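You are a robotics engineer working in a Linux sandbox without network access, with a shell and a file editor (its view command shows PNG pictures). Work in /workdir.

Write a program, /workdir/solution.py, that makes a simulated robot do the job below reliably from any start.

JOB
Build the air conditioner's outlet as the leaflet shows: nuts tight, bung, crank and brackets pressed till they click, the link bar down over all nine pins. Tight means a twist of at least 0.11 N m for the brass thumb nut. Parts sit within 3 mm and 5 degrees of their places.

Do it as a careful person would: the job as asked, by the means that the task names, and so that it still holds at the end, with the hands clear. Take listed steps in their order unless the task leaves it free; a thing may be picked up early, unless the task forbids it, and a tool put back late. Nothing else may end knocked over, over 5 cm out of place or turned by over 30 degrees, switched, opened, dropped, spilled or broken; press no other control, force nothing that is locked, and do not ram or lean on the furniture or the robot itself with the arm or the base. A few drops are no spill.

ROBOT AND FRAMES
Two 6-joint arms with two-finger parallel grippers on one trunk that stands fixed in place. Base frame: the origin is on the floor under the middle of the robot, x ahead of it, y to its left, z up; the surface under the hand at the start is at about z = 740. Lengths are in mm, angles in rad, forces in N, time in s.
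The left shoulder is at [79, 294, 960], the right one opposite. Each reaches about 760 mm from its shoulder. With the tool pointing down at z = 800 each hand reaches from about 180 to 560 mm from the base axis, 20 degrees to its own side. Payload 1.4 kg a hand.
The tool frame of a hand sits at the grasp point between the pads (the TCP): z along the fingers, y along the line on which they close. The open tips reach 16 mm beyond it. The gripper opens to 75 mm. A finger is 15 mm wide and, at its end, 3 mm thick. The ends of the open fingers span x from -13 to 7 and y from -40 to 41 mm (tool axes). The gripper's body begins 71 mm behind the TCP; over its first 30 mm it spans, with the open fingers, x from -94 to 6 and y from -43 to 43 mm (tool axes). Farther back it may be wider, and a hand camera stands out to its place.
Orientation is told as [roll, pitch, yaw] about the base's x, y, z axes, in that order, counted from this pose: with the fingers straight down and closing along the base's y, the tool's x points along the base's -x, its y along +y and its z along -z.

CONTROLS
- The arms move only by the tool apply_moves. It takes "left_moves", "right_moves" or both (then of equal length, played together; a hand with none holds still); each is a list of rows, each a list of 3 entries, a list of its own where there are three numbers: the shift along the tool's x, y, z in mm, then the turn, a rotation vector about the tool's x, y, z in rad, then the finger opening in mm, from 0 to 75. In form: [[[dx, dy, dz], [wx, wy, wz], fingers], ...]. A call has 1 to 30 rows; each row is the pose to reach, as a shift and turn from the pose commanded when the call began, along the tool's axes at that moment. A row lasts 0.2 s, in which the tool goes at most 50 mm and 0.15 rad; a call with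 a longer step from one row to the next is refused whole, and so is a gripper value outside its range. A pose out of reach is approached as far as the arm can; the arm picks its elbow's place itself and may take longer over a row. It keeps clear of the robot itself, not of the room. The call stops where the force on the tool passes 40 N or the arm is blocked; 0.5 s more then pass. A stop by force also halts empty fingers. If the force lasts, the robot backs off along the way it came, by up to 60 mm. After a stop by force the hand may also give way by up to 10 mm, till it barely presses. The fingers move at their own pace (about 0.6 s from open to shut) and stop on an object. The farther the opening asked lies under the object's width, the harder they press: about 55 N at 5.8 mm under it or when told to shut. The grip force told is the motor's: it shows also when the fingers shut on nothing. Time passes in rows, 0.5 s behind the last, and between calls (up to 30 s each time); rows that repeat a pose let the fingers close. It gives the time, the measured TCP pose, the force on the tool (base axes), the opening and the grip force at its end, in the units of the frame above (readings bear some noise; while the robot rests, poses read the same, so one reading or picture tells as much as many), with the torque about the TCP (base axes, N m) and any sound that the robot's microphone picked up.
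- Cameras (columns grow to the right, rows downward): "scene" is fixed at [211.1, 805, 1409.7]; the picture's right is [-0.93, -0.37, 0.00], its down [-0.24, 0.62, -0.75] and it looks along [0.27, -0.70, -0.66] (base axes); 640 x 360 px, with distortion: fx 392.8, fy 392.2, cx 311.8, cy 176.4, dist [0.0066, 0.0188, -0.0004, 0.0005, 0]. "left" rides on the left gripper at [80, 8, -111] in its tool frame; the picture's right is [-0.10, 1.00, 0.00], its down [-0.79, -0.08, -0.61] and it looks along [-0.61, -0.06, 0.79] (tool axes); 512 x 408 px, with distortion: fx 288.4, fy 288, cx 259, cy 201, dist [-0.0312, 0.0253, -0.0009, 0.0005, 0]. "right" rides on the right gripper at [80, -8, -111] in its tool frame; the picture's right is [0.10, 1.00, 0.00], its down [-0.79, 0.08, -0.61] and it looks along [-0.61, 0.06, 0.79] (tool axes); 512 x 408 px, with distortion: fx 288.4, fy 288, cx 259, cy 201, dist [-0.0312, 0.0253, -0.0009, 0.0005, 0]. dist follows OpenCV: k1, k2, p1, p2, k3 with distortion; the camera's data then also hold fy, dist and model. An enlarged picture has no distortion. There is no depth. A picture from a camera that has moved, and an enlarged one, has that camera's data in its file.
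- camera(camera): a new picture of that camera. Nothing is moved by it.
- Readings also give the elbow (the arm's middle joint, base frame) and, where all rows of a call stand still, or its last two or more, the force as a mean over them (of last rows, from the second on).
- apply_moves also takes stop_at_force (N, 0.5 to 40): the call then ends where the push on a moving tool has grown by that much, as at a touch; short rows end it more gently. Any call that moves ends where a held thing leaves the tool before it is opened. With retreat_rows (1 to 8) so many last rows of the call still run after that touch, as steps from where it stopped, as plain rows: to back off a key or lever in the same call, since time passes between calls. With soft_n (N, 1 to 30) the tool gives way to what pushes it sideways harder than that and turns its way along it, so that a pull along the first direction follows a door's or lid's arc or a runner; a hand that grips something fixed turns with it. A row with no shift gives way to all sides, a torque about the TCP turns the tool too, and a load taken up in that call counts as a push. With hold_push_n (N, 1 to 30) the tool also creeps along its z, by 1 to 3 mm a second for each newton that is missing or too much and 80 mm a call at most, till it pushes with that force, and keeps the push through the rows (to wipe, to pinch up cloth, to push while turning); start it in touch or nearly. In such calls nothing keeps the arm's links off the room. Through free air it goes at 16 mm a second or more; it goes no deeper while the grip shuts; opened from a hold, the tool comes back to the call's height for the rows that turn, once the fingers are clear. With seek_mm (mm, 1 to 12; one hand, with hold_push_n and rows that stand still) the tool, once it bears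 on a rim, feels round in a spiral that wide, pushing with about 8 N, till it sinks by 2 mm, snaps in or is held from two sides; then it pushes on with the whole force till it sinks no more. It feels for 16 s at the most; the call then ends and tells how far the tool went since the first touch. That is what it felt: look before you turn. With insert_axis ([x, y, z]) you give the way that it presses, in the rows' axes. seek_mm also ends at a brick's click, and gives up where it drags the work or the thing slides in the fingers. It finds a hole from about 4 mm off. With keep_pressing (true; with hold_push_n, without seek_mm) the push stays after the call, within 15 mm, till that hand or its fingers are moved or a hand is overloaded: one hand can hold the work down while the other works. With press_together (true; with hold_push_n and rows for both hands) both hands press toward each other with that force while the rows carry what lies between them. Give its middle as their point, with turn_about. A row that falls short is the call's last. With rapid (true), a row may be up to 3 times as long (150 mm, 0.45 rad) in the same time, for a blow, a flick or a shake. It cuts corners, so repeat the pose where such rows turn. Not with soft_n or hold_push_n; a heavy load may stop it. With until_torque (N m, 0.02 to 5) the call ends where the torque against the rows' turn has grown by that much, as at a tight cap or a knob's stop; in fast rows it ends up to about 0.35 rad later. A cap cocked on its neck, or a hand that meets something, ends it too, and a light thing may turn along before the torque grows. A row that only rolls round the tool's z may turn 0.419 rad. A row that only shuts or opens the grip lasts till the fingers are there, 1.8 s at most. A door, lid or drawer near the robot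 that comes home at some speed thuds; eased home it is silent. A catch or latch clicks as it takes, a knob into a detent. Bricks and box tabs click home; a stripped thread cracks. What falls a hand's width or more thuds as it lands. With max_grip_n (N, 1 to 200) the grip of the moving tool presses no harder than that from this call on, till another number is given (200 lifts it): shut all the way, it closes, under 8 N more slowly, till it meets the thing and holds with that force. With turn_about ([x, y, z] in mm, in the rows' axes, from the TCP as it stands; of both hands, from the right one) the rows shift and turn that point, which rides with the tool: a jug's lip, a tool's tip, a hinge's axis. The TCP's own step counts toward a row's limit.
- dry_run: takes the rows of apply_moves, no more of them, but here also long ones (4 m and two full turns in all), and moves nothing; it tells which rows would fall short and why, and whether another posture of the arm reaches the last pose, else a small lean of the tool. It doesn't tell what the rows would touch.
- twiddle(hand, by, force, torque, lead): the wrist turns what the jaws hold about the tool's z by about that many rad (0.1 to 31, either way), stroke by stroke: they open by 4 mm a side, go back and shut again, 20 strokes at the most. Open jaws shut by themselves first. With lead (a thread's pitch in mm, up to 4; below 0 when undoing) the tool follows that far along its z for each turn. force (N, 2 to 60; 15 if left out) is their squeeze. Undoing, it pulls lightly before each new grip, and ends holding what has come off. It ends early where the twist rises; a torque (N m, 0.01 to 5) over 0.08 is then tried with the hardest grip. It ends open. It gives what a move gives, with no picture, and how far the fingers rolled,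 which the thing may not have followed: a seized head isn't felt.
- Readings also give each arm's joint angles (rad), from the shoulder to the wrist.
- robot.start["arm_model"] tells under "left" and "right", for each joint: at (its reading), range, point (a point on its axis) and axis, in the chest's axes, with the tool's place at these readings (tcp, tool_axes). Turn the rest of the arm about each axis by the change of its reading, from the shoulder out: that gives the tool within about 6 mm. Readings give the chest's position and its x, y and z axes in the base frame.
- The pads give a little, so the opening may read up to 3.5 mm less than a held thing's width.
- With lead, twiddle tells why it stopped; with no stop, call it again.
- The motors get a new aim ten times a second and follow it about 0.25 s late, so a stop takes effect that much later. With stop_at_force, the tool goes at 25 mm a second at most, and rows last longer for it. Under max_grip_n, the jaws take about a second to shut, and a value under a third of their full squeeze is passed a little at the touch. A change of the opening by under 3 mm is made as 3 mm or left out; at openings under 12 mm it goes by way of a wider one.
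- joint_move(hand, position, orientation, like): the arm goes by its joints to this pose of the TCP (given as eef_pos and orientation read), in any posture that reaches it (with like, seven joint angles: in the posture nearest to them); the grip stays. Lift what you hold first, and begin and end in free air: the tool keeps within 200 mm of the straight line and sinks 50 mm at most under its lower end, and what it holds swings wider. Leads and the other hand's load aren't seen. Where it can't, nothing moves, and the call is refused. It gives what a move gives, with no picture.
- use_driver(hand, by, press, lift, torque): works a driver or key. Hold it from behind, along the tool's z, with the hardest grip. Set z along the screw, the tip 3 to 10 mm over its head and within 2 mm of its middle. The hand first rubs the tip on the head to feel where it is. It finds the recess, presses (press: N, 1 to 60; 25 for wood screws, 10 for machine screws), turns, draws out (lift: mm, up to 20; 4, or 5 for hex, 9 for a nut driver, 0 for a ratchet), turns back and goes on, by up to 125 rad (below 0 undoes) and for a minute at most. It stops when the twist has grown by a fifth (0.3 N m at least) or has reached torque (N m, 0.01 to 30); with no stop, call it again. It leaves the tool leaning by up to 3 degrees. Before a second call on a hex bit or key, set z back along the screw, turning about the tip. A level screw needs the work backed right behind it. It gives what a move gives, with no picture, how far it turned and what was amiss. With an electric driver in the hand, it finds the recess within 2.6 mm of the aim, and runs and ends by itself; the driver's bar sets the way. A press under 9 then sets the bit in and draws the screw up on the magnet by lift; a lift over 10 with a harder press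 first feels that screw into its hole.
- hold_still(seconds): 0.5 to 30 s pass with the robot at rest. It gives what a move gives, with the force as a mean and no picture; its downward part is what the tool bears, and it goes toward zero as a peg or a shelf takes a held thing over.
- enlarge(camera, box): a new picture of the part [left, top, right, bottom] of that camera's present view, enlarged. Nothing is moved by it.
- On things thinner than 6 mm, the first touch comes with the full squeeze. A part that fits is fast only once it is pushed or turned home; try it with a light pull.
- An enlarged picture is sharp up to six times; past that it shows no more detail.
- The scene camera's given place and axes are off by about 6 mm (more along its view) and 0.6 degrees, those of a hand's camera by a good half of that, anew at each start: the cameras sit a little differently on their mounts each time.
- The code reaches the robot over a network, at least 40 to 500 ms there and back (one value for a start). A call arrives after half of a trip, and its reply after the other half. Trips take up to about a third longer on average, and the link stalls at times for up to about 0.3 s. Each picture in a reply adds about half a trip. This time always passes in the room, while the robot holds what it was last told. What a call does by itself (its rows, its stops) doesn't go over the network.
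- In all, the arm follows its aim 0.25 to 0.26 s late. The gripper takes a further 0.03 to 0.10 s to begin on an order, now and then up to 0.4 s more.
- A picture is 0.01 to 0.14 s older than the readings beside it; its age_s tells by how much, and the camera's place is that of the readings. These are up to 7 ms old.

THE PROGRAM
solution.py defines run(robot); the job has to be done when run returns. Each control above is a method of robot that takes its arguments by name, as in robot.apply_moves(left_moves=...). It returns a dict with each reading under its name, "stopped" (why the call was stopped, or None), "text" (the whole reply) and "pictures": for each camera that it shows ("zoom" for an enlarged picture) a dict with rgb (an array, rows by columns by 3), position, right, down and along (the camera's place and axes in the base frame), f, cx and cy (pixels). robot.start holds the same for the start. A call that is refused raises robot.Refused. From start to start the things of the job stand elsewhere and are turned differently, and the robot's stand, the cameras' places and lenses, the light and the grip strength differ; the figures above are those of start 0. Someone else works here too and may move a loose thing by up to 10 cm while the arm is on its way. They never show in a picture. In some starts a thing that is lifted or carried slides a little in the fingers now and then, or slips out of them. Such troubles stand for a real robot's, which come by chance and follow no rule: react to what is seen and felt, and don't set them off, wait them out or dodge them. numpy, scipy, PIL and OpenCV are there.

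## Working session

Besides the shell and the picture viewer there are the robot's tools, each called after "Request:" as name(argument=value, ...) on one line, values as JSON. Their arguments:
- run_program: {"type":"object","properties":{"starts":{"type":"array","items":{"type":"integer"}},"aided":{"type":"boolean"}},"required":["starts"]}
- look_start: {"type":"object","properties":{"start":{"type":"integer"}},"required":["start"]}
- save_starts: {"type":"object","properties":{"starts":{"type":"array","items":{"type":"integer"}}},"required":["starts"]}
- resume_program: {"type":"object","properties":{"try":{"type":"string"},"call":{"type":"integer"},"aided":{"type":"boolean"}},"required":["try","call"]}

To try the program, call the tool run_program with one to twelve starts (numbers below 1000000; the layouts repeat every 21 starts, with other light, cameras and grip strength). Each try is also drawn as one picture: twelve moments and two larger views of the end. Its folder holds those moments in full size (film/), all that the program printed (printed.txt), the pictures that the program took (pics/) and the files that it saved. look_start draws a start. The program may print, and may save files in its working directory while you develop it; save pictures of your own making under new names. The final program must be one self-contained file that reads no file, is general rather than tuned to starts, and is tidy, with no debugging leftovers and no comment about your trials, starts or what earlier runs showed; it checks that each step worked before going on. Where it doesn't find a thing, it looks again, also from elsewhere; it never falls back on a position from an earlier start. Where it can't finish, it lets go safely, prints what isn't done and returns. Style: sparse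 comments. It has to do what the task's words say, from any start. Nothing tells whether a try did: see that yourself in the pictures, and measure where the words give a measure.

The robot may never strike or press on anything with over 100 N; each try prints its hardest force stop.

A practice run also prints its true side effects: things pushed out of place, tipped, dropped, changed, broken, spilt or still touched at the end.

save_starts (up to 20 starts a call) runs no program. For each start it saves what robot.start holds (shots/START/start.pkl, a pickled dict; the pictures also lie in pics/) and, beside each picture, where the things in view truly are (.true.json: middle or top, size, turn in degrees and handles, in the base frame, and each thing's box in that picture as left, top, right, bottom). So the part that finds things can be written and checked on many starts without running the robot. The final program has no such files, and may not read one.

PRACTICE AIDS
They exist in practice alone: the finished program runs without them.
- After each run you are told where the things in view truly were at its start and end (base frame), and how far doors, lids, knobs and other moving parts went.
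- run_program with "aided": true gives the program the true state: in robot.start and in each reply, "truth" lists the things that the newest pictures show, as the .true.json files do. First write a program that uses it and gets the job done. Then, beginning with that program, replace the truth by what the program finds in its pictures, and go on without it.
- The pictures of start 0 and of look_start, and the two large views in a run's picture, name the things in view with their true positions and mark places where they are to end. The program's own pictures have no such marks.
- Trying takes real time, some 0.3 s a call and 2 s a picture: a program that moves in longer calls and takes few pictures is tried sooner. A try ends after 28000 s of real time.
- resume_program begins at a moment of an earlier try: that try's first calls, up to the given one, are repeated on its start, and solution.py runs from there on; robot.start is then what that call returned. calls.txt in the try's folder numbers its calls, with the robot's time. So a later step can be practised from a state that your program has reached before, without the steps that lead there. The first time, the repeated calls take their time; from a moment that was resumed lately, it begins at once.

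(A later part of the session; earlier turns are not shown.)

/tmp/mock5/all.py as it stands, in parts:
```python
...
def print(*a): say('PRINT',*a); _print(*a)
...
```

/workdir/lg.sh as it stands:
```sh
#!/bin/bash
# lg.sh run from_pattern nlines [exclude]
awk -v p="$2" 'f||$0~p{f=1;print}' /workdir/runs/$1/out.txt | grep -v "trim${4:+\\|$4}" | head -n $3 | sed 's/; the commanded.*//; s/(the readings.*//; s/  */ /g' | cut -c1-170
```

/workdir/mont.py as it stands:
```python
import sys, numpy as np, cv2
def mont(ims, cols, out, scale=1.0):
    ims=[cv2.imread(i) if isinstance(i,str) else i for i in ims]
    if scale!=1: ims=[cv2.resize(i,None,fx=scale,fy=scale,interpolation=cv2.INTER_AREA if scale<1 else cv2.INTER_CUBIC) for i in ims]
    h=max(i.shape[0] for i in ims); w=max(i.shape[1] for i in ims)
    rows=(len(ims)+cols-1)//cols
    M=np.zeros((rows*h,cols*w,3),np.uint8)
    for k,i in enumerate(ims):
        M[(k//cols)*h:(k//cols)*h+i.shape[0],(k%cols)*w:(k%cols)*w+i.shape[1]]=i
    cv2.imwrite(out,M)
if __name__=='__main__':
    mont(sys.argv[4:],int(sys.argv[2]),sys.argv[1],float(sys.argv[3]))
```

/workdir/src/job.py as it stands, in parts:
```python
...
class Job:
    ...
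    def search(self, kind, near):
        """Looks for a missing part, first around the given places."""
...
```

View /workdir/v/a.jpg

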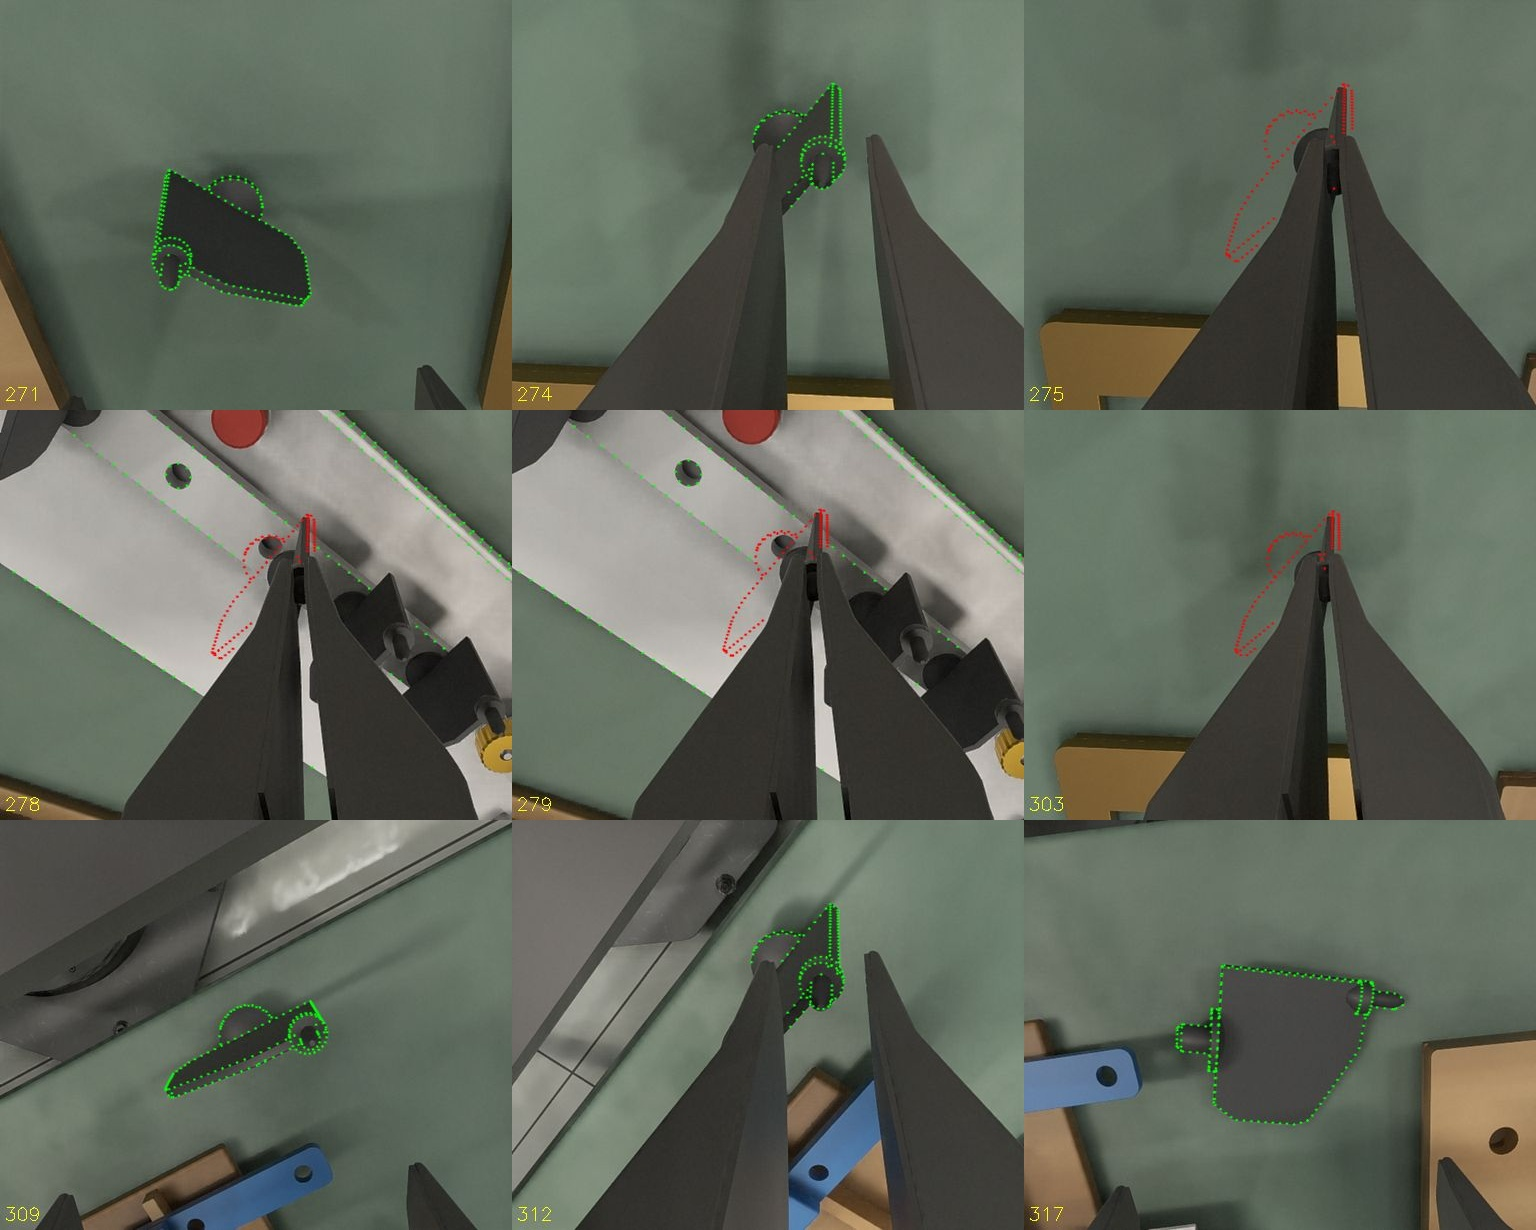

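```bash
cd /workdir && cat > /tmp/pg.py <<'E'
import glob,re,sys
for f in sorted(glob.glob('runs/02[2-9]_*/out.txt')):
    L=open(f).read().split('\n')
    for i,l in enumerate(L):
        if 'carry vane' in l and (len(sys.argv)<2 or sys.argv[1] in l):
            ex=[x for x in L[max(i-3,0):i] if 'examine' in x or 'see vane ' in x and 'block' not in x]
            m=re.search(r'\[([^\]]*)\] y(-?\d+) t(\d+) w',ex[-1]) if ex else None
            g=re.search(r'from \[([^\]]*)\] y(-?\d+) t(\d+)',l)
            out=[]
            for x in L[i+1:i+150]:
                if 'carry' in x or 'FITTED' in x: break
                if 'held vane' in x: out.append(re.search(r'held vane (\S+)/',x).group(1))
                if 'place w' in x: out.append('W'+x.split('place w')[1].split()[0])
                if 'PRINT' in x: out.append(x.split('again:')[-1][:30])
                if 'measure' in x: out.append('M'+re.sub(r' +',' ',x.split('measure vane')[1].split('ray')[0].split('] [')[-1]))
            print(f.split('/')[1], re.search(r'w\S+',l.split('carry vane')[1]).group(0), 'z%.0f'%float(m.group(1).split()[2]) if m else '', 'rel%d'%((int(g.group(2))-int(m.group(2)))%360) if m else '', 't'+g.group(3), 'h%.1f'%(float(g.group(1).split()[2])-float(m.group(1).split()[2])) if m else '', l.split()[-1], ' '.join(out[:5]+out[5:][-2:]))
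E
python /tmp/pg.py w4.4; python /tmp/pg.py w2.5 | wc -l;  python /tmp/pg.py w2.5 | grep -v 'W1\.[0-9] 0\.[5-9]. 0\.[5-9]. 0\.[5-9]. M' | head -40;  python /tmp/pg.py w46
```

```text
022_start12 w4.4 z740 rel150 t0 h73.5 base 0.84 W3.0 0.88 0.89 0.90 M 0.1 0.1 -0.1] 
023_start18 w4.4 z740 rel165 t10 h73.2 base 0.65 W3.0 0.52 0.53 0.80 M-0.1 0.1 -9.9]   the vane does not sit in its 
023_start18 w4.4 z740 rel165 t40 h73.7 base 0.82 W3.0 0.45 0.41 0.37 M None  M-0.2 0. -0.2] 
024_start21 w4.4 z740 rel195 t40 h73.7 base 0.84 W3.0 0.84 0.81 0.76 0.74 M 0.3 -0. 0. ] 
024_start21 w4.4 z740 rel180 t50 h72.3 base 0.84 W2.9 0.53 0.66 0.81 0.85  the vane does not go in
024_start21 w4.4 z740 rel180 t45 h73.1 base 0.85 W2.9 0.51 0.80 0.68 M-0.1 0.2 -4.7]   the vane does not sit in its 
024_start21 w4.4 z740 rel0 t10 h73.2 base 0.90 W2.9 0.89 0.87 0.87 0.87 M-0.2 0.1 -0.8] 
024_start21 w4.4 z740 rel15 t45 h73.0 block 0.83 W2.9 0.86 0.85 0.85 0.85 0.74
024_start26 w4.4 z740 rel330 t30 h74.6 base 0.81 W2.9 0.87 0.87 0.78 M-0.1 -0.1 1.6] 
024_start26 w4.4 z740 rel135 t10 h73.1 base 0.15 W3.1 0.11 0.22 0.17  the vane does not go in  the vane is not where it seem
024_start26 w4.4 z740 rel135 t10 h73.2 base  the fingers did not close on   the vane is not where it seem  no grip reaches the vane and   no grip reaches the vane and 
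024_start27 w4.4 z740 rel135 t0 h73.5 base 0.83 W3.3 0.88 0.88 0.83 0.84 M-0.1 0. -0.3] 
024_start27 w4.4 z740 rel150 t0 h73.5 base 0.87 W3.4 0.89 0.87 0.90 M 0.1 -0.1 0.6] 
024_start27 w4.4 z740 rel195 t40 h73.6 base  the fingers did not close on   the vane is not where it seem
024_start27 w4.4 z740 rel210 t40 h73.7 base 0.80 W3.4 0.65 0.61 0.58 M-0. 0.1 0.4] 
024_start30 w4.4 z740 rel0 t10 h73.1 base 0.87 W2.9 0.86 0.86 0.85 M 0. 0.2 -0.4] 
024_start30 w4.4 z740 rel195 t45 h73.0 base 0.83 W2.9 0.53 0.36 0.26 M 0.2 -0. 0.3] 
024_start34 w4.4 z740 rel150 t10 h73.2 base 0.84 W3.0 0.95 0.94 0.91 M 0.1 -0.1 -0.4] 
024_start34 w4.4 z740 rel195 t45 h73.1 base 0.85 W3.0 0.60 0.70 0.64 0.59 M 0.2 0.1 -0.4] 
024_start36 w4.4 z740 rel210 t45 h73.0 base 0.84 W2.7 0.66 0.60 0.54 M-0.1 -0.1 0.7] 
024_start36 w4.4 z740 rel195 t45 h73.0 base 0.84 W3.0 0.61 0.70 0.64 M-0.1 -0.1 -0.5] 
024_start39 w4.4 z740 rel135 t0 h73.5 base 0.84 W3.2 0.83 0.82 0.82 M-0.1 -0.1 -0.7] 
024_start39 w4.4 z740 rel165 t40 h73.7 base 0.82 W3.0 0.55 0.46 0.37 M None  M-0.2 0. -0.1] 
45
023_start18 w2.5 z740 rel270 t10 h48.4 base 0.80 W1.7 0.80 0.68 0.75 0.78 M-0.2 -0.1 0. ] 
023_start18 w2.5 z740 rel270 t10 h52.5 base 0.75 W1.7 0.76 0.68 0.68 0.73 M-0.2 -0.1 -0.1] 
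024_start21 w2.5 z745 rel270 t10 h48.3 base 0.71 W2.1 0.73 0.64 0.65 0.70 M 0.1 0. -0.1] 
024_start21 w2.5 z740 rel270 t10 h46.4 base 0.79 W1.7 0.88 0.75 0.78 0.83 M-0. 0.1 -0.4] 
024_start26 w2.5 z745 rel270 t10 h46.4 base 0.87 W1.6 0.84 0.82 0.76 0.86 M 0. 0.1 -0.1] 
024_start26 w2.5 z740 rel270 t20 h50.0 base 0.74 W1.6 0.77 0.67 0.69 0.70 M0.1 0.1 0.1] 
024_start26 w2.5 z740 rel270 t10 h46.3 base 0.87 W1.6 0.86 0.72 0.76 0.83 M 0.1 0.2 -0. ] 
024_start26 w2.5 z740 rel269 t20 h56.2 base 0.79 W1.6 0.81 0.75 0.72 0.78 M 0.1 -0.1 -0. ] 
024_start27 w2.5 z740 rel90 t30 h47.4 block 0.73 W1.6 0.70 0.71 0.79
024_start30 w2.5 z740 rel270 t30 h53.4 base 0.79 W1.6 0.77 0.70 0.69 0.71 M 0.2 -0.1 -0. ] 
024_start34 w2.5 z740 rel270 t45 h44.1 base 0.81 W1.5 0.72 0.77 0.70 0.66 M 0.2 -0.1 -0.6] 
024_start34 w2.5 z740 rel90 t0 h54.6 block 0.77 W1.5 0.56 0.61 0.66
024_start34 w2.5   t30  base 0.67 W1.5 0.80 0.70 0.69 0.75 M 0.3 -0.1 0.2] 
024_start34 w2.5 z740 rel90 t0 h54.5 block 0.70 W1.5 0.57 0.63 0.63
024_start36 w2.5 z745 rel270 t20 h48.0 base 0.77 W1.6 0.74 0.67 0.67 0.70 M 0.1 0. -0.2] 
024_start36 w2.5 z740 rel270 t20 h50.0 base 0.69 W1.6 0.76 0.71 0.67 0.73 M 0.2 0.1 -0.2] 
024_start36 w2.5 z740 rel270 t40 h52.5 base 0.81 W1.6 0.79 0.69 0.73 0.69 M 0.3 -0.1 -0.1] 
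024_start36 w2.5 z740 rel90 t40 h44.5 block 0.74 W1.6 0.71 0.66 0.67Traceback (most recent call last):
  File "/tmp/pg.py", line 15, in <module>
    if 'measure' in x: out.append('M'+re.sub(r' +',' ',x.split('measure vane')[1].split('ray')[0].split('] [')[-1]))
                                                       ~~~~~~~~~~~~~~~~~~~~~~~^^^
IndexError: list index out of range
Traceback (most recent call last):
  File "/tmp/pg.py", line 15, in <module>
    if 'measure' in x: out.append('M'+re.sub(r' +',' ',x.split('measure vane')[1].split('ray')[0].split('] [')[-1]))
                                                       ~~~~~~~~~~~~~~~~~~~~~~~^^^
IndexError: list index out of range
```

```bash
cd /workdir && ./lg.sh 024_start22 'FIT crank' 75 'misfit\|see base\|block' | grep -v 'thing \(vane\|nut\|rack\|leaf\|link\|louv\|base\|bung\|motor\|bracket\)'; grep -m1 'thing crank' runs/024_start22/out.txt
```

```text
 927 c447 FIT crank [158. 13. 25.6] cpu65
 927 c449 v144 see motor 0.88/52 s0 [-0.1 -0.1 0.2 -0.2 0.6 -0.2] 
 927 c449 measure motor [157.8 13. 4.7] [ 0.1 -0.3 0.4] ray [ 5.7 -0.3 8.2] base [472. 105.3] -90.9
 934 c453 v146 see crank 0.96/121 s1 [-0. -0. 2.8 0.2 0. -0. ] 
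 934 c453 examine crank True [184.8 -65.8 746.8] y-41 t90 w1.41
 934 c453 carry crank right w28.0 cost19.5 from [214.2 -44.8 760.9] y-130 t6 to [427.2 -39.7 764.3] y-36 t6 table
 957 c456 v147 see crank 1.00/104 s2 [-0.5 0.9 0.2 -0.4 -0.3 0.2] 
 959 c458 v148 see crank 0.97/104 s3 [ 0.7 -0. 0.5 -0. -0.2 -0.1] 
 962 c460 v149 see crank 0.97/132 s1 [ 0.1 -0.3 0.3 -0.1 -0. -0.1] 
 968 c465 v150 held crank 0.96/114 s1 [ 0.8 0.2 -1. 0.3 0. 0.1] 
 968 c465 picked inhand [ 0.2 0.2 -0.8 0.4 0. 0.2]
 968 c465 place w 27.2 55.6
 975 c468 v151 held crank 1.00/83 s0 [ 0.1 0. -0.1 -0. -0.1 -0.1] 
 975 c468 at [-1.4 -0.3 25.2] [-0.1 0. -0.1] F [-2.6 -1.8 -0.6]
 977 c470 v152 held crank 0.99/88 s1 [ 0.2 -0.1 -0.4 0.1 0.1 -0.2] 
 977 c470 at [-0.6 -0.2 7.7] [-0.1 -0. 0. ] F [1.4 2. 0.3]
 980 c471 placed F [-2.4 -0.7 1.9]
 990 c477 v154 see crank 0.89/146 s1 [-0.1 -0.2 1.2 1.2 -1. -0. ] 
 990 c477 examine crank True [449. -68.5 750.9] y56 t90 w1.32
 990 c477 carry crank right w28.1 cost12.0 from [421.8 -38.2 762.1] y149 t45 to [ 502. -298.4 779.8] y60 t45 table
1000 c480 v155 see crank 0.99/88 s6 [-0.8 3.1 -0.9 0.8 -0. 0. ] 
1003 c482 v156 see crank 0.87/87 s2 [-1. 0.7 -0. 0.7 -0.1 -0.2] 
1006 c484 v157 see crank 0.97/37 s1 [ 0.1 -0. 0.1 0.6 -0.2 -0.3] 
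1014 c490 v158 held crank 0.88/81 s3 [ 0.6 -0.9 -1.5 -0.4 0.3 1.8] 
1014 c490 picked inhand [ 0.3 -0.3 -0.3 -0.1 0.1 1.7]
1014 c490 place w 27.0 55.0
1021 c493 v159 held crank 0.94/63 s2 [ 4.5 0.2 2.9 -0.7 9.3 0.3] 
1021 c493 at [ 2.8 3.3 24.7] [ 7.8 -4.4 -0.4] F [ 0.5 -1.3 0.4]
1024 c495 v160 held crank 0.93/65 s1 [ 0.5 0. -0.4 -0.2 0.4 0.2] 
1024 c495 at [-0.8 0.7 7.3] [ 0.4 -0.4 -0.1] F [-0.5 0.1 -0.6]
1027 c496 placed F [-2.1 0.8 2. ]
1037 c501 forget crank [ 502.1 -283.2 740.9] y-120 t0
1037 c501 forget crank [ 502.1 -283.2 740.9] y-120 t0
1037 c501 PRINT again: the crank is not where it seemed to be
1040 c504 v163 see crank 0.95/102 s2 [ 0.1 0. 1.9 -0.2 1.8 -0.1] 
1040 c504 examine crank True [ 467.8 -283.7 746.8] y173 t90 w1.36
1040 c504 carry crank right w28.1 cost11.7 from [ 457.2 -322.9 758.3] y-89 t45 to [ 502. -298.4 779.8] y60 t45 table
1048 c506 v164 see crank 0.96/88 s6 [-1.6 -2.8 -0.5 -0.3 1.1 0.4] 
1051 c508 v165 see crank 0.89/92 s1 [-0.3 -1. 0.3 -0.2 0.4 0.2] 
1054 c510 v166 see crank 0.74/113 s1 [ 0.1 -1. 0. -0.2 0.4 0.1] 
1060 c515 v167 held crank 0.87/83 s3 [ 0.9 -1.1 -1.3 1.1 0.2 1.1] 
1060 c515 picked inhand [ 0.6 -0. 0.1 1.1 0.1 1.2]
1060 c515 place w 27.2 55.0
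1070 c519 v168 held crank 0.89/73 s1 [ 0.3 0. -0.5 -0.6 0.1 0.6] 
1070 c519 at [-0.4 -0.4 25.6] [-0.1 -0.2 -0.4] F [-1.3 0.9 0.9]
1073 c521 v169 held crank 0.94/65 s3 [ 6. 0.4 4. -0.7 12. 0.1] 
1073 c521 at [3.9 5.6 9.4] [10. -6.3 -0.1] F [ 0.7 -1.8 -2.6]
1079 c522 placed F [0.1 0.4 0. ]
1089 c527 forget crank [ 502.3 -282.2 741.1] y-120 t1
1089 c527 forget crank [ 502.3 -282.2 741.1] y-120 t1
1089 c527 PRINT again: the crank is not where it seemed to be
1092 c530 v172 see crank 0.95/116 s2 [ 0. 0.1 2.3 -1.1 0.4 -0. ] 
1092 c530 examine crank True [ 468.9 -302.5 746.8] y-153 t89 w1.43
1092 c530 carry crank right w12.9 cost16.3 from [ 476.6 -314. 759.4] y123 t1 to [438.9 -59.4 762.7] y-36 t0 table
1115 c532 v173 see crank 0.98/99 s6 [-1.2 -2.1 0.7 0.1 -0.1 -0.3] 
1117 c534 v174 see crank 1.00/70 s0 [-0. -0.2 -0. 0.2 -0.1 -0.1] 
1120 c536 v175 see crank 1.00/92 s1 [-0. -0.2 0. 0.3 -0.3 -0.1] 
1125 c540 v176 held crank 1.00/46 s1 [ 0.9 -0. -0.8 0.2 0.3 0.4] 
1125 c540 picked inhand [-0.3 -0.1 -0.4 -0.1 0.3 0.3]
1125 c540 place w 11.8 55.2
1133 c543 v177 held crank 0.97/32 s0 [ 0. 0. 0. 0. -0.2 0.3] 
1133 c543 at [-0.6 0.1 25.4] [-0.1 0.4 -0.2] F [-0.4 -0.8 0.4]
1136 c545 v178 held crank 0.98/34 s0 [ 0.1 -0. -0.1 0.1 0. 0.1] 
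1136 c545 at [0.5 0.3 7.6] [-0.1 0.1 -0.2] F [-1.1 -1.4 -0.6]
1138 c546 placed F [-2.6 -1.1 4. ]
1148 c552 v180 see crank 0.85/146 s2 [-0.2 -0.1 1.8 0.6 -1.4 0. ] 
1148 c552 examine crank True [449. -67.6 750.9] y61 t89 w1.32
1148 c552 carry crank right w28.1 cost12.4 from [422. -37. 762.8] y149 t46 to [ 501.5 -299.3 779.8] y60 t45 table
1160 c555 v181 see crank 0.99/87 s6 [-0.3 2.5 -1.1 1.3 0.3 0.4] 
1162 c557 v182 see crank 0.86/88 s1 [-0.4 0.4 0.3 0.9 -0.1 0.1] 
1165 c559 v183 see crank 1.00/45 s3 [ 0.1 0.3 -0.4 0.8 -0.2 0.1] 
1178 c567 v184 held crank 0.83/87 s4 [ 0.9 -1.4 -1.1 1.8 0.4 1.1] 
1178 c567 picked inhand [ 0.9 0.1 -0.9 1.7 0.6 0.6]
1178 c567 place w 27.2 54.8
1185 c570 v185 held crank 0.83/74 s1 [ 0.4 -0. -0.6 -0.3 0.1 0.6] 
  86 c51   thing crank [185.6 -67.6 746.5] y-39 t90 w1.36
```

```bash
cd /workdir/runs/024_start22 && python ../../mont.py ../../v/a.jpg 3 1 v154.jpg v157.jpg v158.jpg v160.jpg v163.jpg v169.jpg; cd /workdir;  ./lg.sh 024_start22 'v185 held' 200 'misfit\|see \|block\|held\|thing\|picked' | head -50
```

```text
1185 c570 at [ 0.8 0. 24.5] [ 0.1 0. -0.4] F [ 3.2 -2.8 -2.6]
1188 c572 at [2.5 4.6 9.7] [ 8.3 -5.2 -0.5] F [0. 0. 2.1]
1193 c573 placed F [-1.5 -0.9 -0.3]
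1204 c579 examine crank True [ 495.7 -284.3 746.7] y-147 t90 w1.42
1204 c579 carry crank right w12.9 cost17.0 from [ 503. -296.3 759.2] y121 t0 to [444.4 -56.2 762.7] y-84 t0 table
1239 c590 place w 12.0 54.9
1246 c593 at [ 0.1 0.5 24.9] [ 0.2 0.1 -0.1] F [-3. -1.9 0.8]
1248 c595 at [-0.3 0.6 8.2] [ 0.1 0.4 -0.1] F [1. 0.4 1.3]
1251 c596 placed F [-3. -2. 0.2]
1259 c602 examine crank True [445.5 -69.4 750.9] y4 t90 w1.34
1259 c602 carry crank left w28.1 cost11.8 from [432.6 -29.7 762.2] y89 t50 to [425.4 -54.1 784.5] y30 t40 table
1287 c615 place w 27.2 55.2
1295 c618 at [-0.1 -0.8 25.5] [ 0.2 -0.1 -0.4] F [-1.9 3. 0.8]
1298 c620 at [-0.2 -0.5 7.6] [ 0.4 0.1 -0.2] F [-0.9 2.1 1. ]
1300 c621 placed F [ 2.7 -7.8 1.3]
1310 c626 forget crank [441. -54.8 744.9] y30 t1
1310 c626 forget crank [441. -54.8 744.9] y30 t1
1310 c626 PRINT again: the crank is not where it seemed to be
1323 c631 examine crank True [433.6 -54.3 747.1] y70 t90 w1.35
1323 c631 carry crank right w12.9 cost17.5 from [418. -49. 761.5] y160 t10 to [445. -52.2 764.5] y-156 t10 table
1358 c643 place w 11.8 54.9
1363 c646 at [ 0.3 -0.6 25.7] [-0.2 0.1 -0.3] F [-2.5 -1. 0. ]
1366 c648 at [ 0.2 -0.3 8.3] [ 0.1 -0.1 -0. ] F [-0.2 0. 1.7]
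1368 c649 placed F [-3.3 -1.4 0.6]
1375 c655 examine crank True [457.9 -46.4 750.9] y113 t90 w1.32
1375 c655 carry crank left w28.1 cost11.8 from [417.2 -55.4 762.7] y-151 t50 to [425.4 -54.1 784.4] y30 t40 table
1405 c669 place w 27.2 55.1
1414 c672 at [ 5. 2.8 27.4] [ 3.7 -8. 1.1] F [ 1.4 -4.3 -0.9]
1417 c674 at [-0.3 -0.3 7.2] [-0.1 -0.1 0.6] F [ 1.1 -3.8 -0.1]
1420 c675 placed F [-0.4 1.2 3.1]
1429 c681 examine crank False [432.6 -42.1 744.8] y-150 t0 w1.32
1436 c684 examine crank True [422.4 -35.8 750.7] y-177 t89 w1.33
1436 c684 carry crank right w28.1 cost16.9 from [437.5 -73.7 761.7] y-85 t46 to [ 362. -302.4 779.8] y120 t45 table
1466 c697 place w 27.2 54.8
1474 c700 at [-4.3 4.6 25.4] [8.8 5.9 0.3] F [-2.1 0.2 1.3]
1478 c702 at [-0.9 0.4 7.6] [-0. 0.5 -0.1] F [ 1.9 -1.1 -1.8]
1481 c703 placed F [ 4.2 -1.6 0.4]
1489 c709 examine crank True [ 364.8 -285.4 746.7] y145 t89 w1.39
1489 c709 carry crank right w28.1 cost11.8 from [ 338.9 -316.7 758.5] y-114 t45 to [ 350. -302.4 779.8] y60 t45 table
1516 c723 place w 27.2 54.9
1525 c726 at [-0.9 0.2 25.6] [ 0.7 -0.2 -1.5] F [-0.2 0.5 -3.4]
1528 c728 at [3.9 4.5 9.5] [ 7.8 -5.6 0. ] F [-0.8 0.6 1.4]
1533 c729 placed F [ 0.9 -2.1 0.6]
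1536 c731 FITTED crank False base [472.3 104.8 739.5] y-91 t0
1536 c731 PRINT not done: crank
1536 c731 PRINT not done: vane
1536 c731 PRINT not done: vane
1536 c731 PRINT not done: vane
1536 c731 PRINT not done: vane
1536 c731 PRINT not done: vane
```

View /workdir/v/a.jpg

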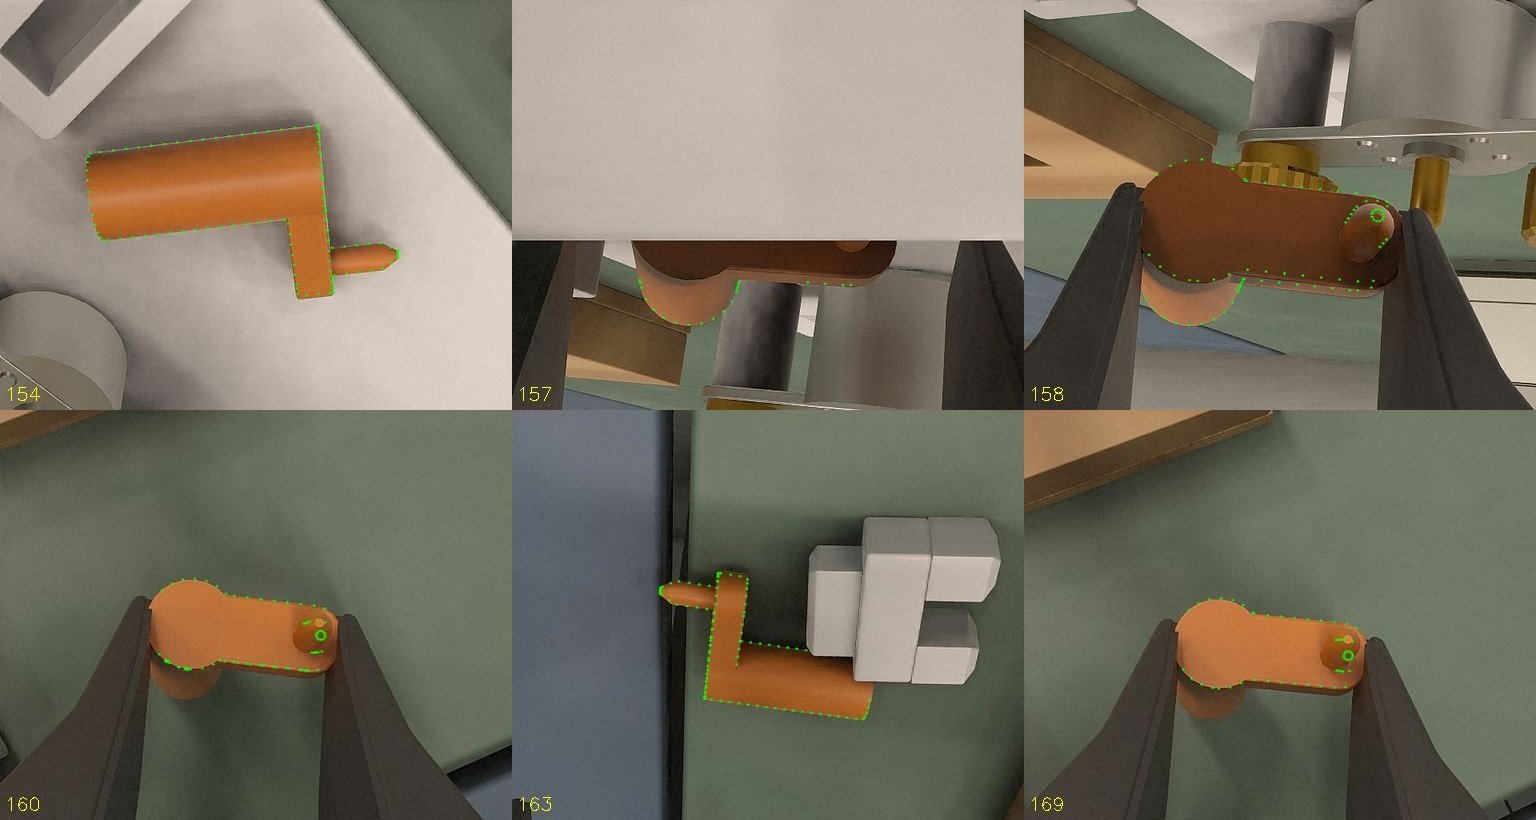

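```bash
cd /workdir && cat > /tmp/sl.py <<'E'
import glob,re,sys,numpy as np
for f in sorted(glob.glob('runs/02[2-9]_*/out.txt')):
    L=open(f).read().split('\n'); prev=None; first=True
    for i,l in enumerate(L):
        if ' carry ' in l: first=True; prev=None; w=re.search(r'w[\d.]+',l.split('carry')[1].split('left')[-1].split('right')[-1]).group(0)
        if 'left the tool' in l: print(f.split('/')[1],w,'DROP',l[:12], prev)
        m=re.search(r'v(\d+) held ([a-z ]+) (\S+)/(\d+) s(\d+) \[([^\]]*)\] ?(BAD)?',l)
        if m:
            u=np.array(m.group(6).split(),float)
            if not first and (np.abs(u[:3]).max()>1.6 or np.abs(u[3:]).max()>2.5) and not m.group(7): print(f.split('/')[1],w,'v'+m.group(1),m.group(2),prev,'->',m.group(3)+'/'+m.group(4),u.round(1).tolist())
            first=False; prev=m.group(2)+m.group(3)+'/'+m.group(4)
E
python /tmp/sl.py
```

```text
022_start12 w2.3 v85 vane vane0.35/40 -> 0.73/44 [1.3, 0.1, 2.2, 0.2, 1.5, -0.1]
022_start12 w2.3 DROP  510 c130    vane0.76/52
022_start16 w42.0 DROP  416 c133    None
022_start16 w42.0 v84 louvre louvre0.43/69 -> 1.00/69 [-0.2, 3.3, 2.5, -2.7, -2.4, 0.5]
022_start18 w17.0 v34 bung bung0.58/36 -> 0.71/34 [2.3, 0.3, -3.3, -0.3, 5.4, 0.2]
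022_start18 w17.0 v47 bung bung0.52/49 -> 0.61/49 [1.1, -0.2, -1.2, 0.2, 7.6, -0.3]
022_start18 w17.0 v52 bung bung0.51/41 -> 0.88/39 [-1.1, 0.1, 0.1, -0.3, -7.6, 0.1]
022_start18 w30.0 v76 bracket bracket0.80/90 -> 0.90/93 [1.0, -0.1, -1.7, -0.5, 0.1, -0.3]
022_start9 w19.8 v53 nut nut0.54/71 -> 0.71/49 [1.0, -0.1, 0.4, 0.6, 8.3, -0.3]
023_start16 w17.0 v38 bung bung0.99/46 -> 0.65/43 [-3.2, -0.1, -1.7, 0.3, -10.4, -0.3]
023_start16 w17.0 v39 bung bung0.65/43 -> 0.93/40 [-1.5, 0.0, 0.6, -0.1, -7.8, -0.0]
023_start18 w28.1 v147 crank crank0.67/106 -> 0.73/95 [4.7, 0.6, 2.2, -0.7, 8.3, -0.8]
023_start18 w28.1 v154 crank crank0.65/94 -> 0.68/79 [-3.4, 0.1, -3.6, 1.4, -3.9, -2.6]
023_start18 w4.4 v274 vane vane0.53/73 -> 0.80/81 [-1.5, -0.1, -0.2, -0.2, -7.5, 0.5]
023_start18 w30.0 v352 bracket bracket0.85/101 -> 0.92/97 [1.3, 0.1, -2.2, -0.1, -0.3, -0.2]
023_start18 w30.0 v353 bracket bracket0.92/97 -> 0.89/97 [1.4, 0.1, -2.4, 0.0, -0.5, -0.1]
023_start18 w30.0 v354 bracket bracket0.89/97 -> 0.91/97 [1.1, 0.1, -2.0, -0.0, -0.4, -0.1]
023_start18 w30.0 v372 bracket bracket0.96/84 -> 0.96/76 [-1.4, 0.2, -3.3, -0.5, -4.7, -0.0]
023_start18 w30.0 v373 bracket bracket0.96/76 -> 0.89/84 [2.7, -0.0, 2.2, -0.1, 5.6, -0.0]
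023_start6 w28.2 v47 motor motor0.74/151 -> 0.84/98 [0.4, -0.1, 0.1, 0.2, 2.7, -0.5]
024_start21 w17.0 v51 bung bung0.78/47 -> 0.89/45 [-2.6, 0.1, 3.4, 0.4, 3.1, 0.0]
024_start21 w4.4 v272 vane vane0.82/128 -> 0.85/129 [1.1, 1.8, -0.8, 0.8, 0.8, 2.5]
024_start21 w4.4 v300 vane vane0.80/125 -> 0.69/129 [1.1, -0.3, -1.7, 0.4, 0.2, 0.4]
024_start21 w4.4 v302 vane vane0.69/129 -> 0.74/129 [1.7, -0.1, -2.3, 1.3, 1.5, 1.2]
024_start21 w4.4 v343 vane vane0.85/119 -> 0.85/121 [0.9, 2.4, -1.7, -2.0, 2.1, 1.7]
024_start22 w28.1 v159 crank crank0.88/81 -> 0.94/63 [4.5, 0.2, 2.9, -0.7, 9.3, 0.3]
024_start22 w28.1 v169 crank crank0.89/73 -> 0.94/65 [6.0, 0.4, 4.0, -0.7, 12.0, 0.1]
024_start22 w28.1 v186 crank crank0.83/74 -> 0.91/69 [5.0, 0.4, 3.1, -0.5, 9.8, 0.0]
024_start22 w28.1 v218 crank crank0.77/94 -> 0.84/81 [5.4, 0.7, 1.3, 0.1, 8.6, -1.8]
024_start22 w28.1 v228 crank crank0.86/92 -> 0.86/79 [5.0, -0.5, 4.0, 1.1, 10.8, 0.2]
024_start22 w28.1 v237 crank crank0.93/67 -> 0.94/62 [4.3, 1.0, 3.7, -1.7, 9.2, -0.5]
024_start26 w17.0 v34 bung bung0.32/51 -> 0.97/31 [0.8, -0.0, -2.1, 0.1, 0.2, 0.1]
024_start26 w28.1 v50 motor motor0.95/121 -> 0.75/90 [0.3, -0.1, 0.1, 0.4, -0.9, 4.0]
024_start26 w28.1 v152 crank crank0.82/72 -> 0.91/65 [5.5, 0.3, 3.2, -0.6, 10.8, 0.1]
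024_start26 w28.1 v168 crank crank0.85/78 -> 0.81/80 [4.1, -0.2, 2.0, 0.1, 7.9, 0.3]
024_start26 w2.5 v238 vane vane0.86/29 -> 0.72/35 [2.5, -0.0, 1.8, 0.1, 2.7, 0.1]
024_start30 w17.0 v36 bung bung0.97/41 -> 0.93/43 [-0.6, -0.2, -0.4, 0.5, -4.1, -0.5]
024_start30 w30.0 v347 bracket bracket0.72/86 -> 0.77/109 [7.8, 0.2, 9.7, -0.3, 4.7, -0.3]
024_start34 w30.0 v365 bracket bracket0.98/82 -> 0.95/75 [0.8, -0.3, -2.6, 0.5, -1.2, 0.4]
024_start36 w28.1 v67 motor motor0.80/95 -> 0.94/93 [-0.7, -0.0, -0.5, 0.7, -2.6, -1.7]
024_start36 w12.9 v213 crank crank0.78/91 -> 0.88/79 [1.5, -0.1, -0.6, 2.0, 2.7, -2.5]
024_start36 w30.0 v379 bracket bracket0.94/75 -> 0.97/75 [0.9, -0.0, -1.7, 0.1, -0.1, 0.2]
024_start37 w19.8 v66 nut nut0.68/53 -> 0.73/57 [0.6, -0.2, -5.0, -0.5, -16.4, 0.1]
024_start37 w19.8 v67 nut nut0.73/57 -> 0.89/57 [-0.5, 0.1, 4.8, 0.1, 16.3, 0.4]
024_start37 w19.8 DROP  704 c374    nut0.98/53
024_start37 w2.5 DROP 1271 c676    vane0.84/31
```

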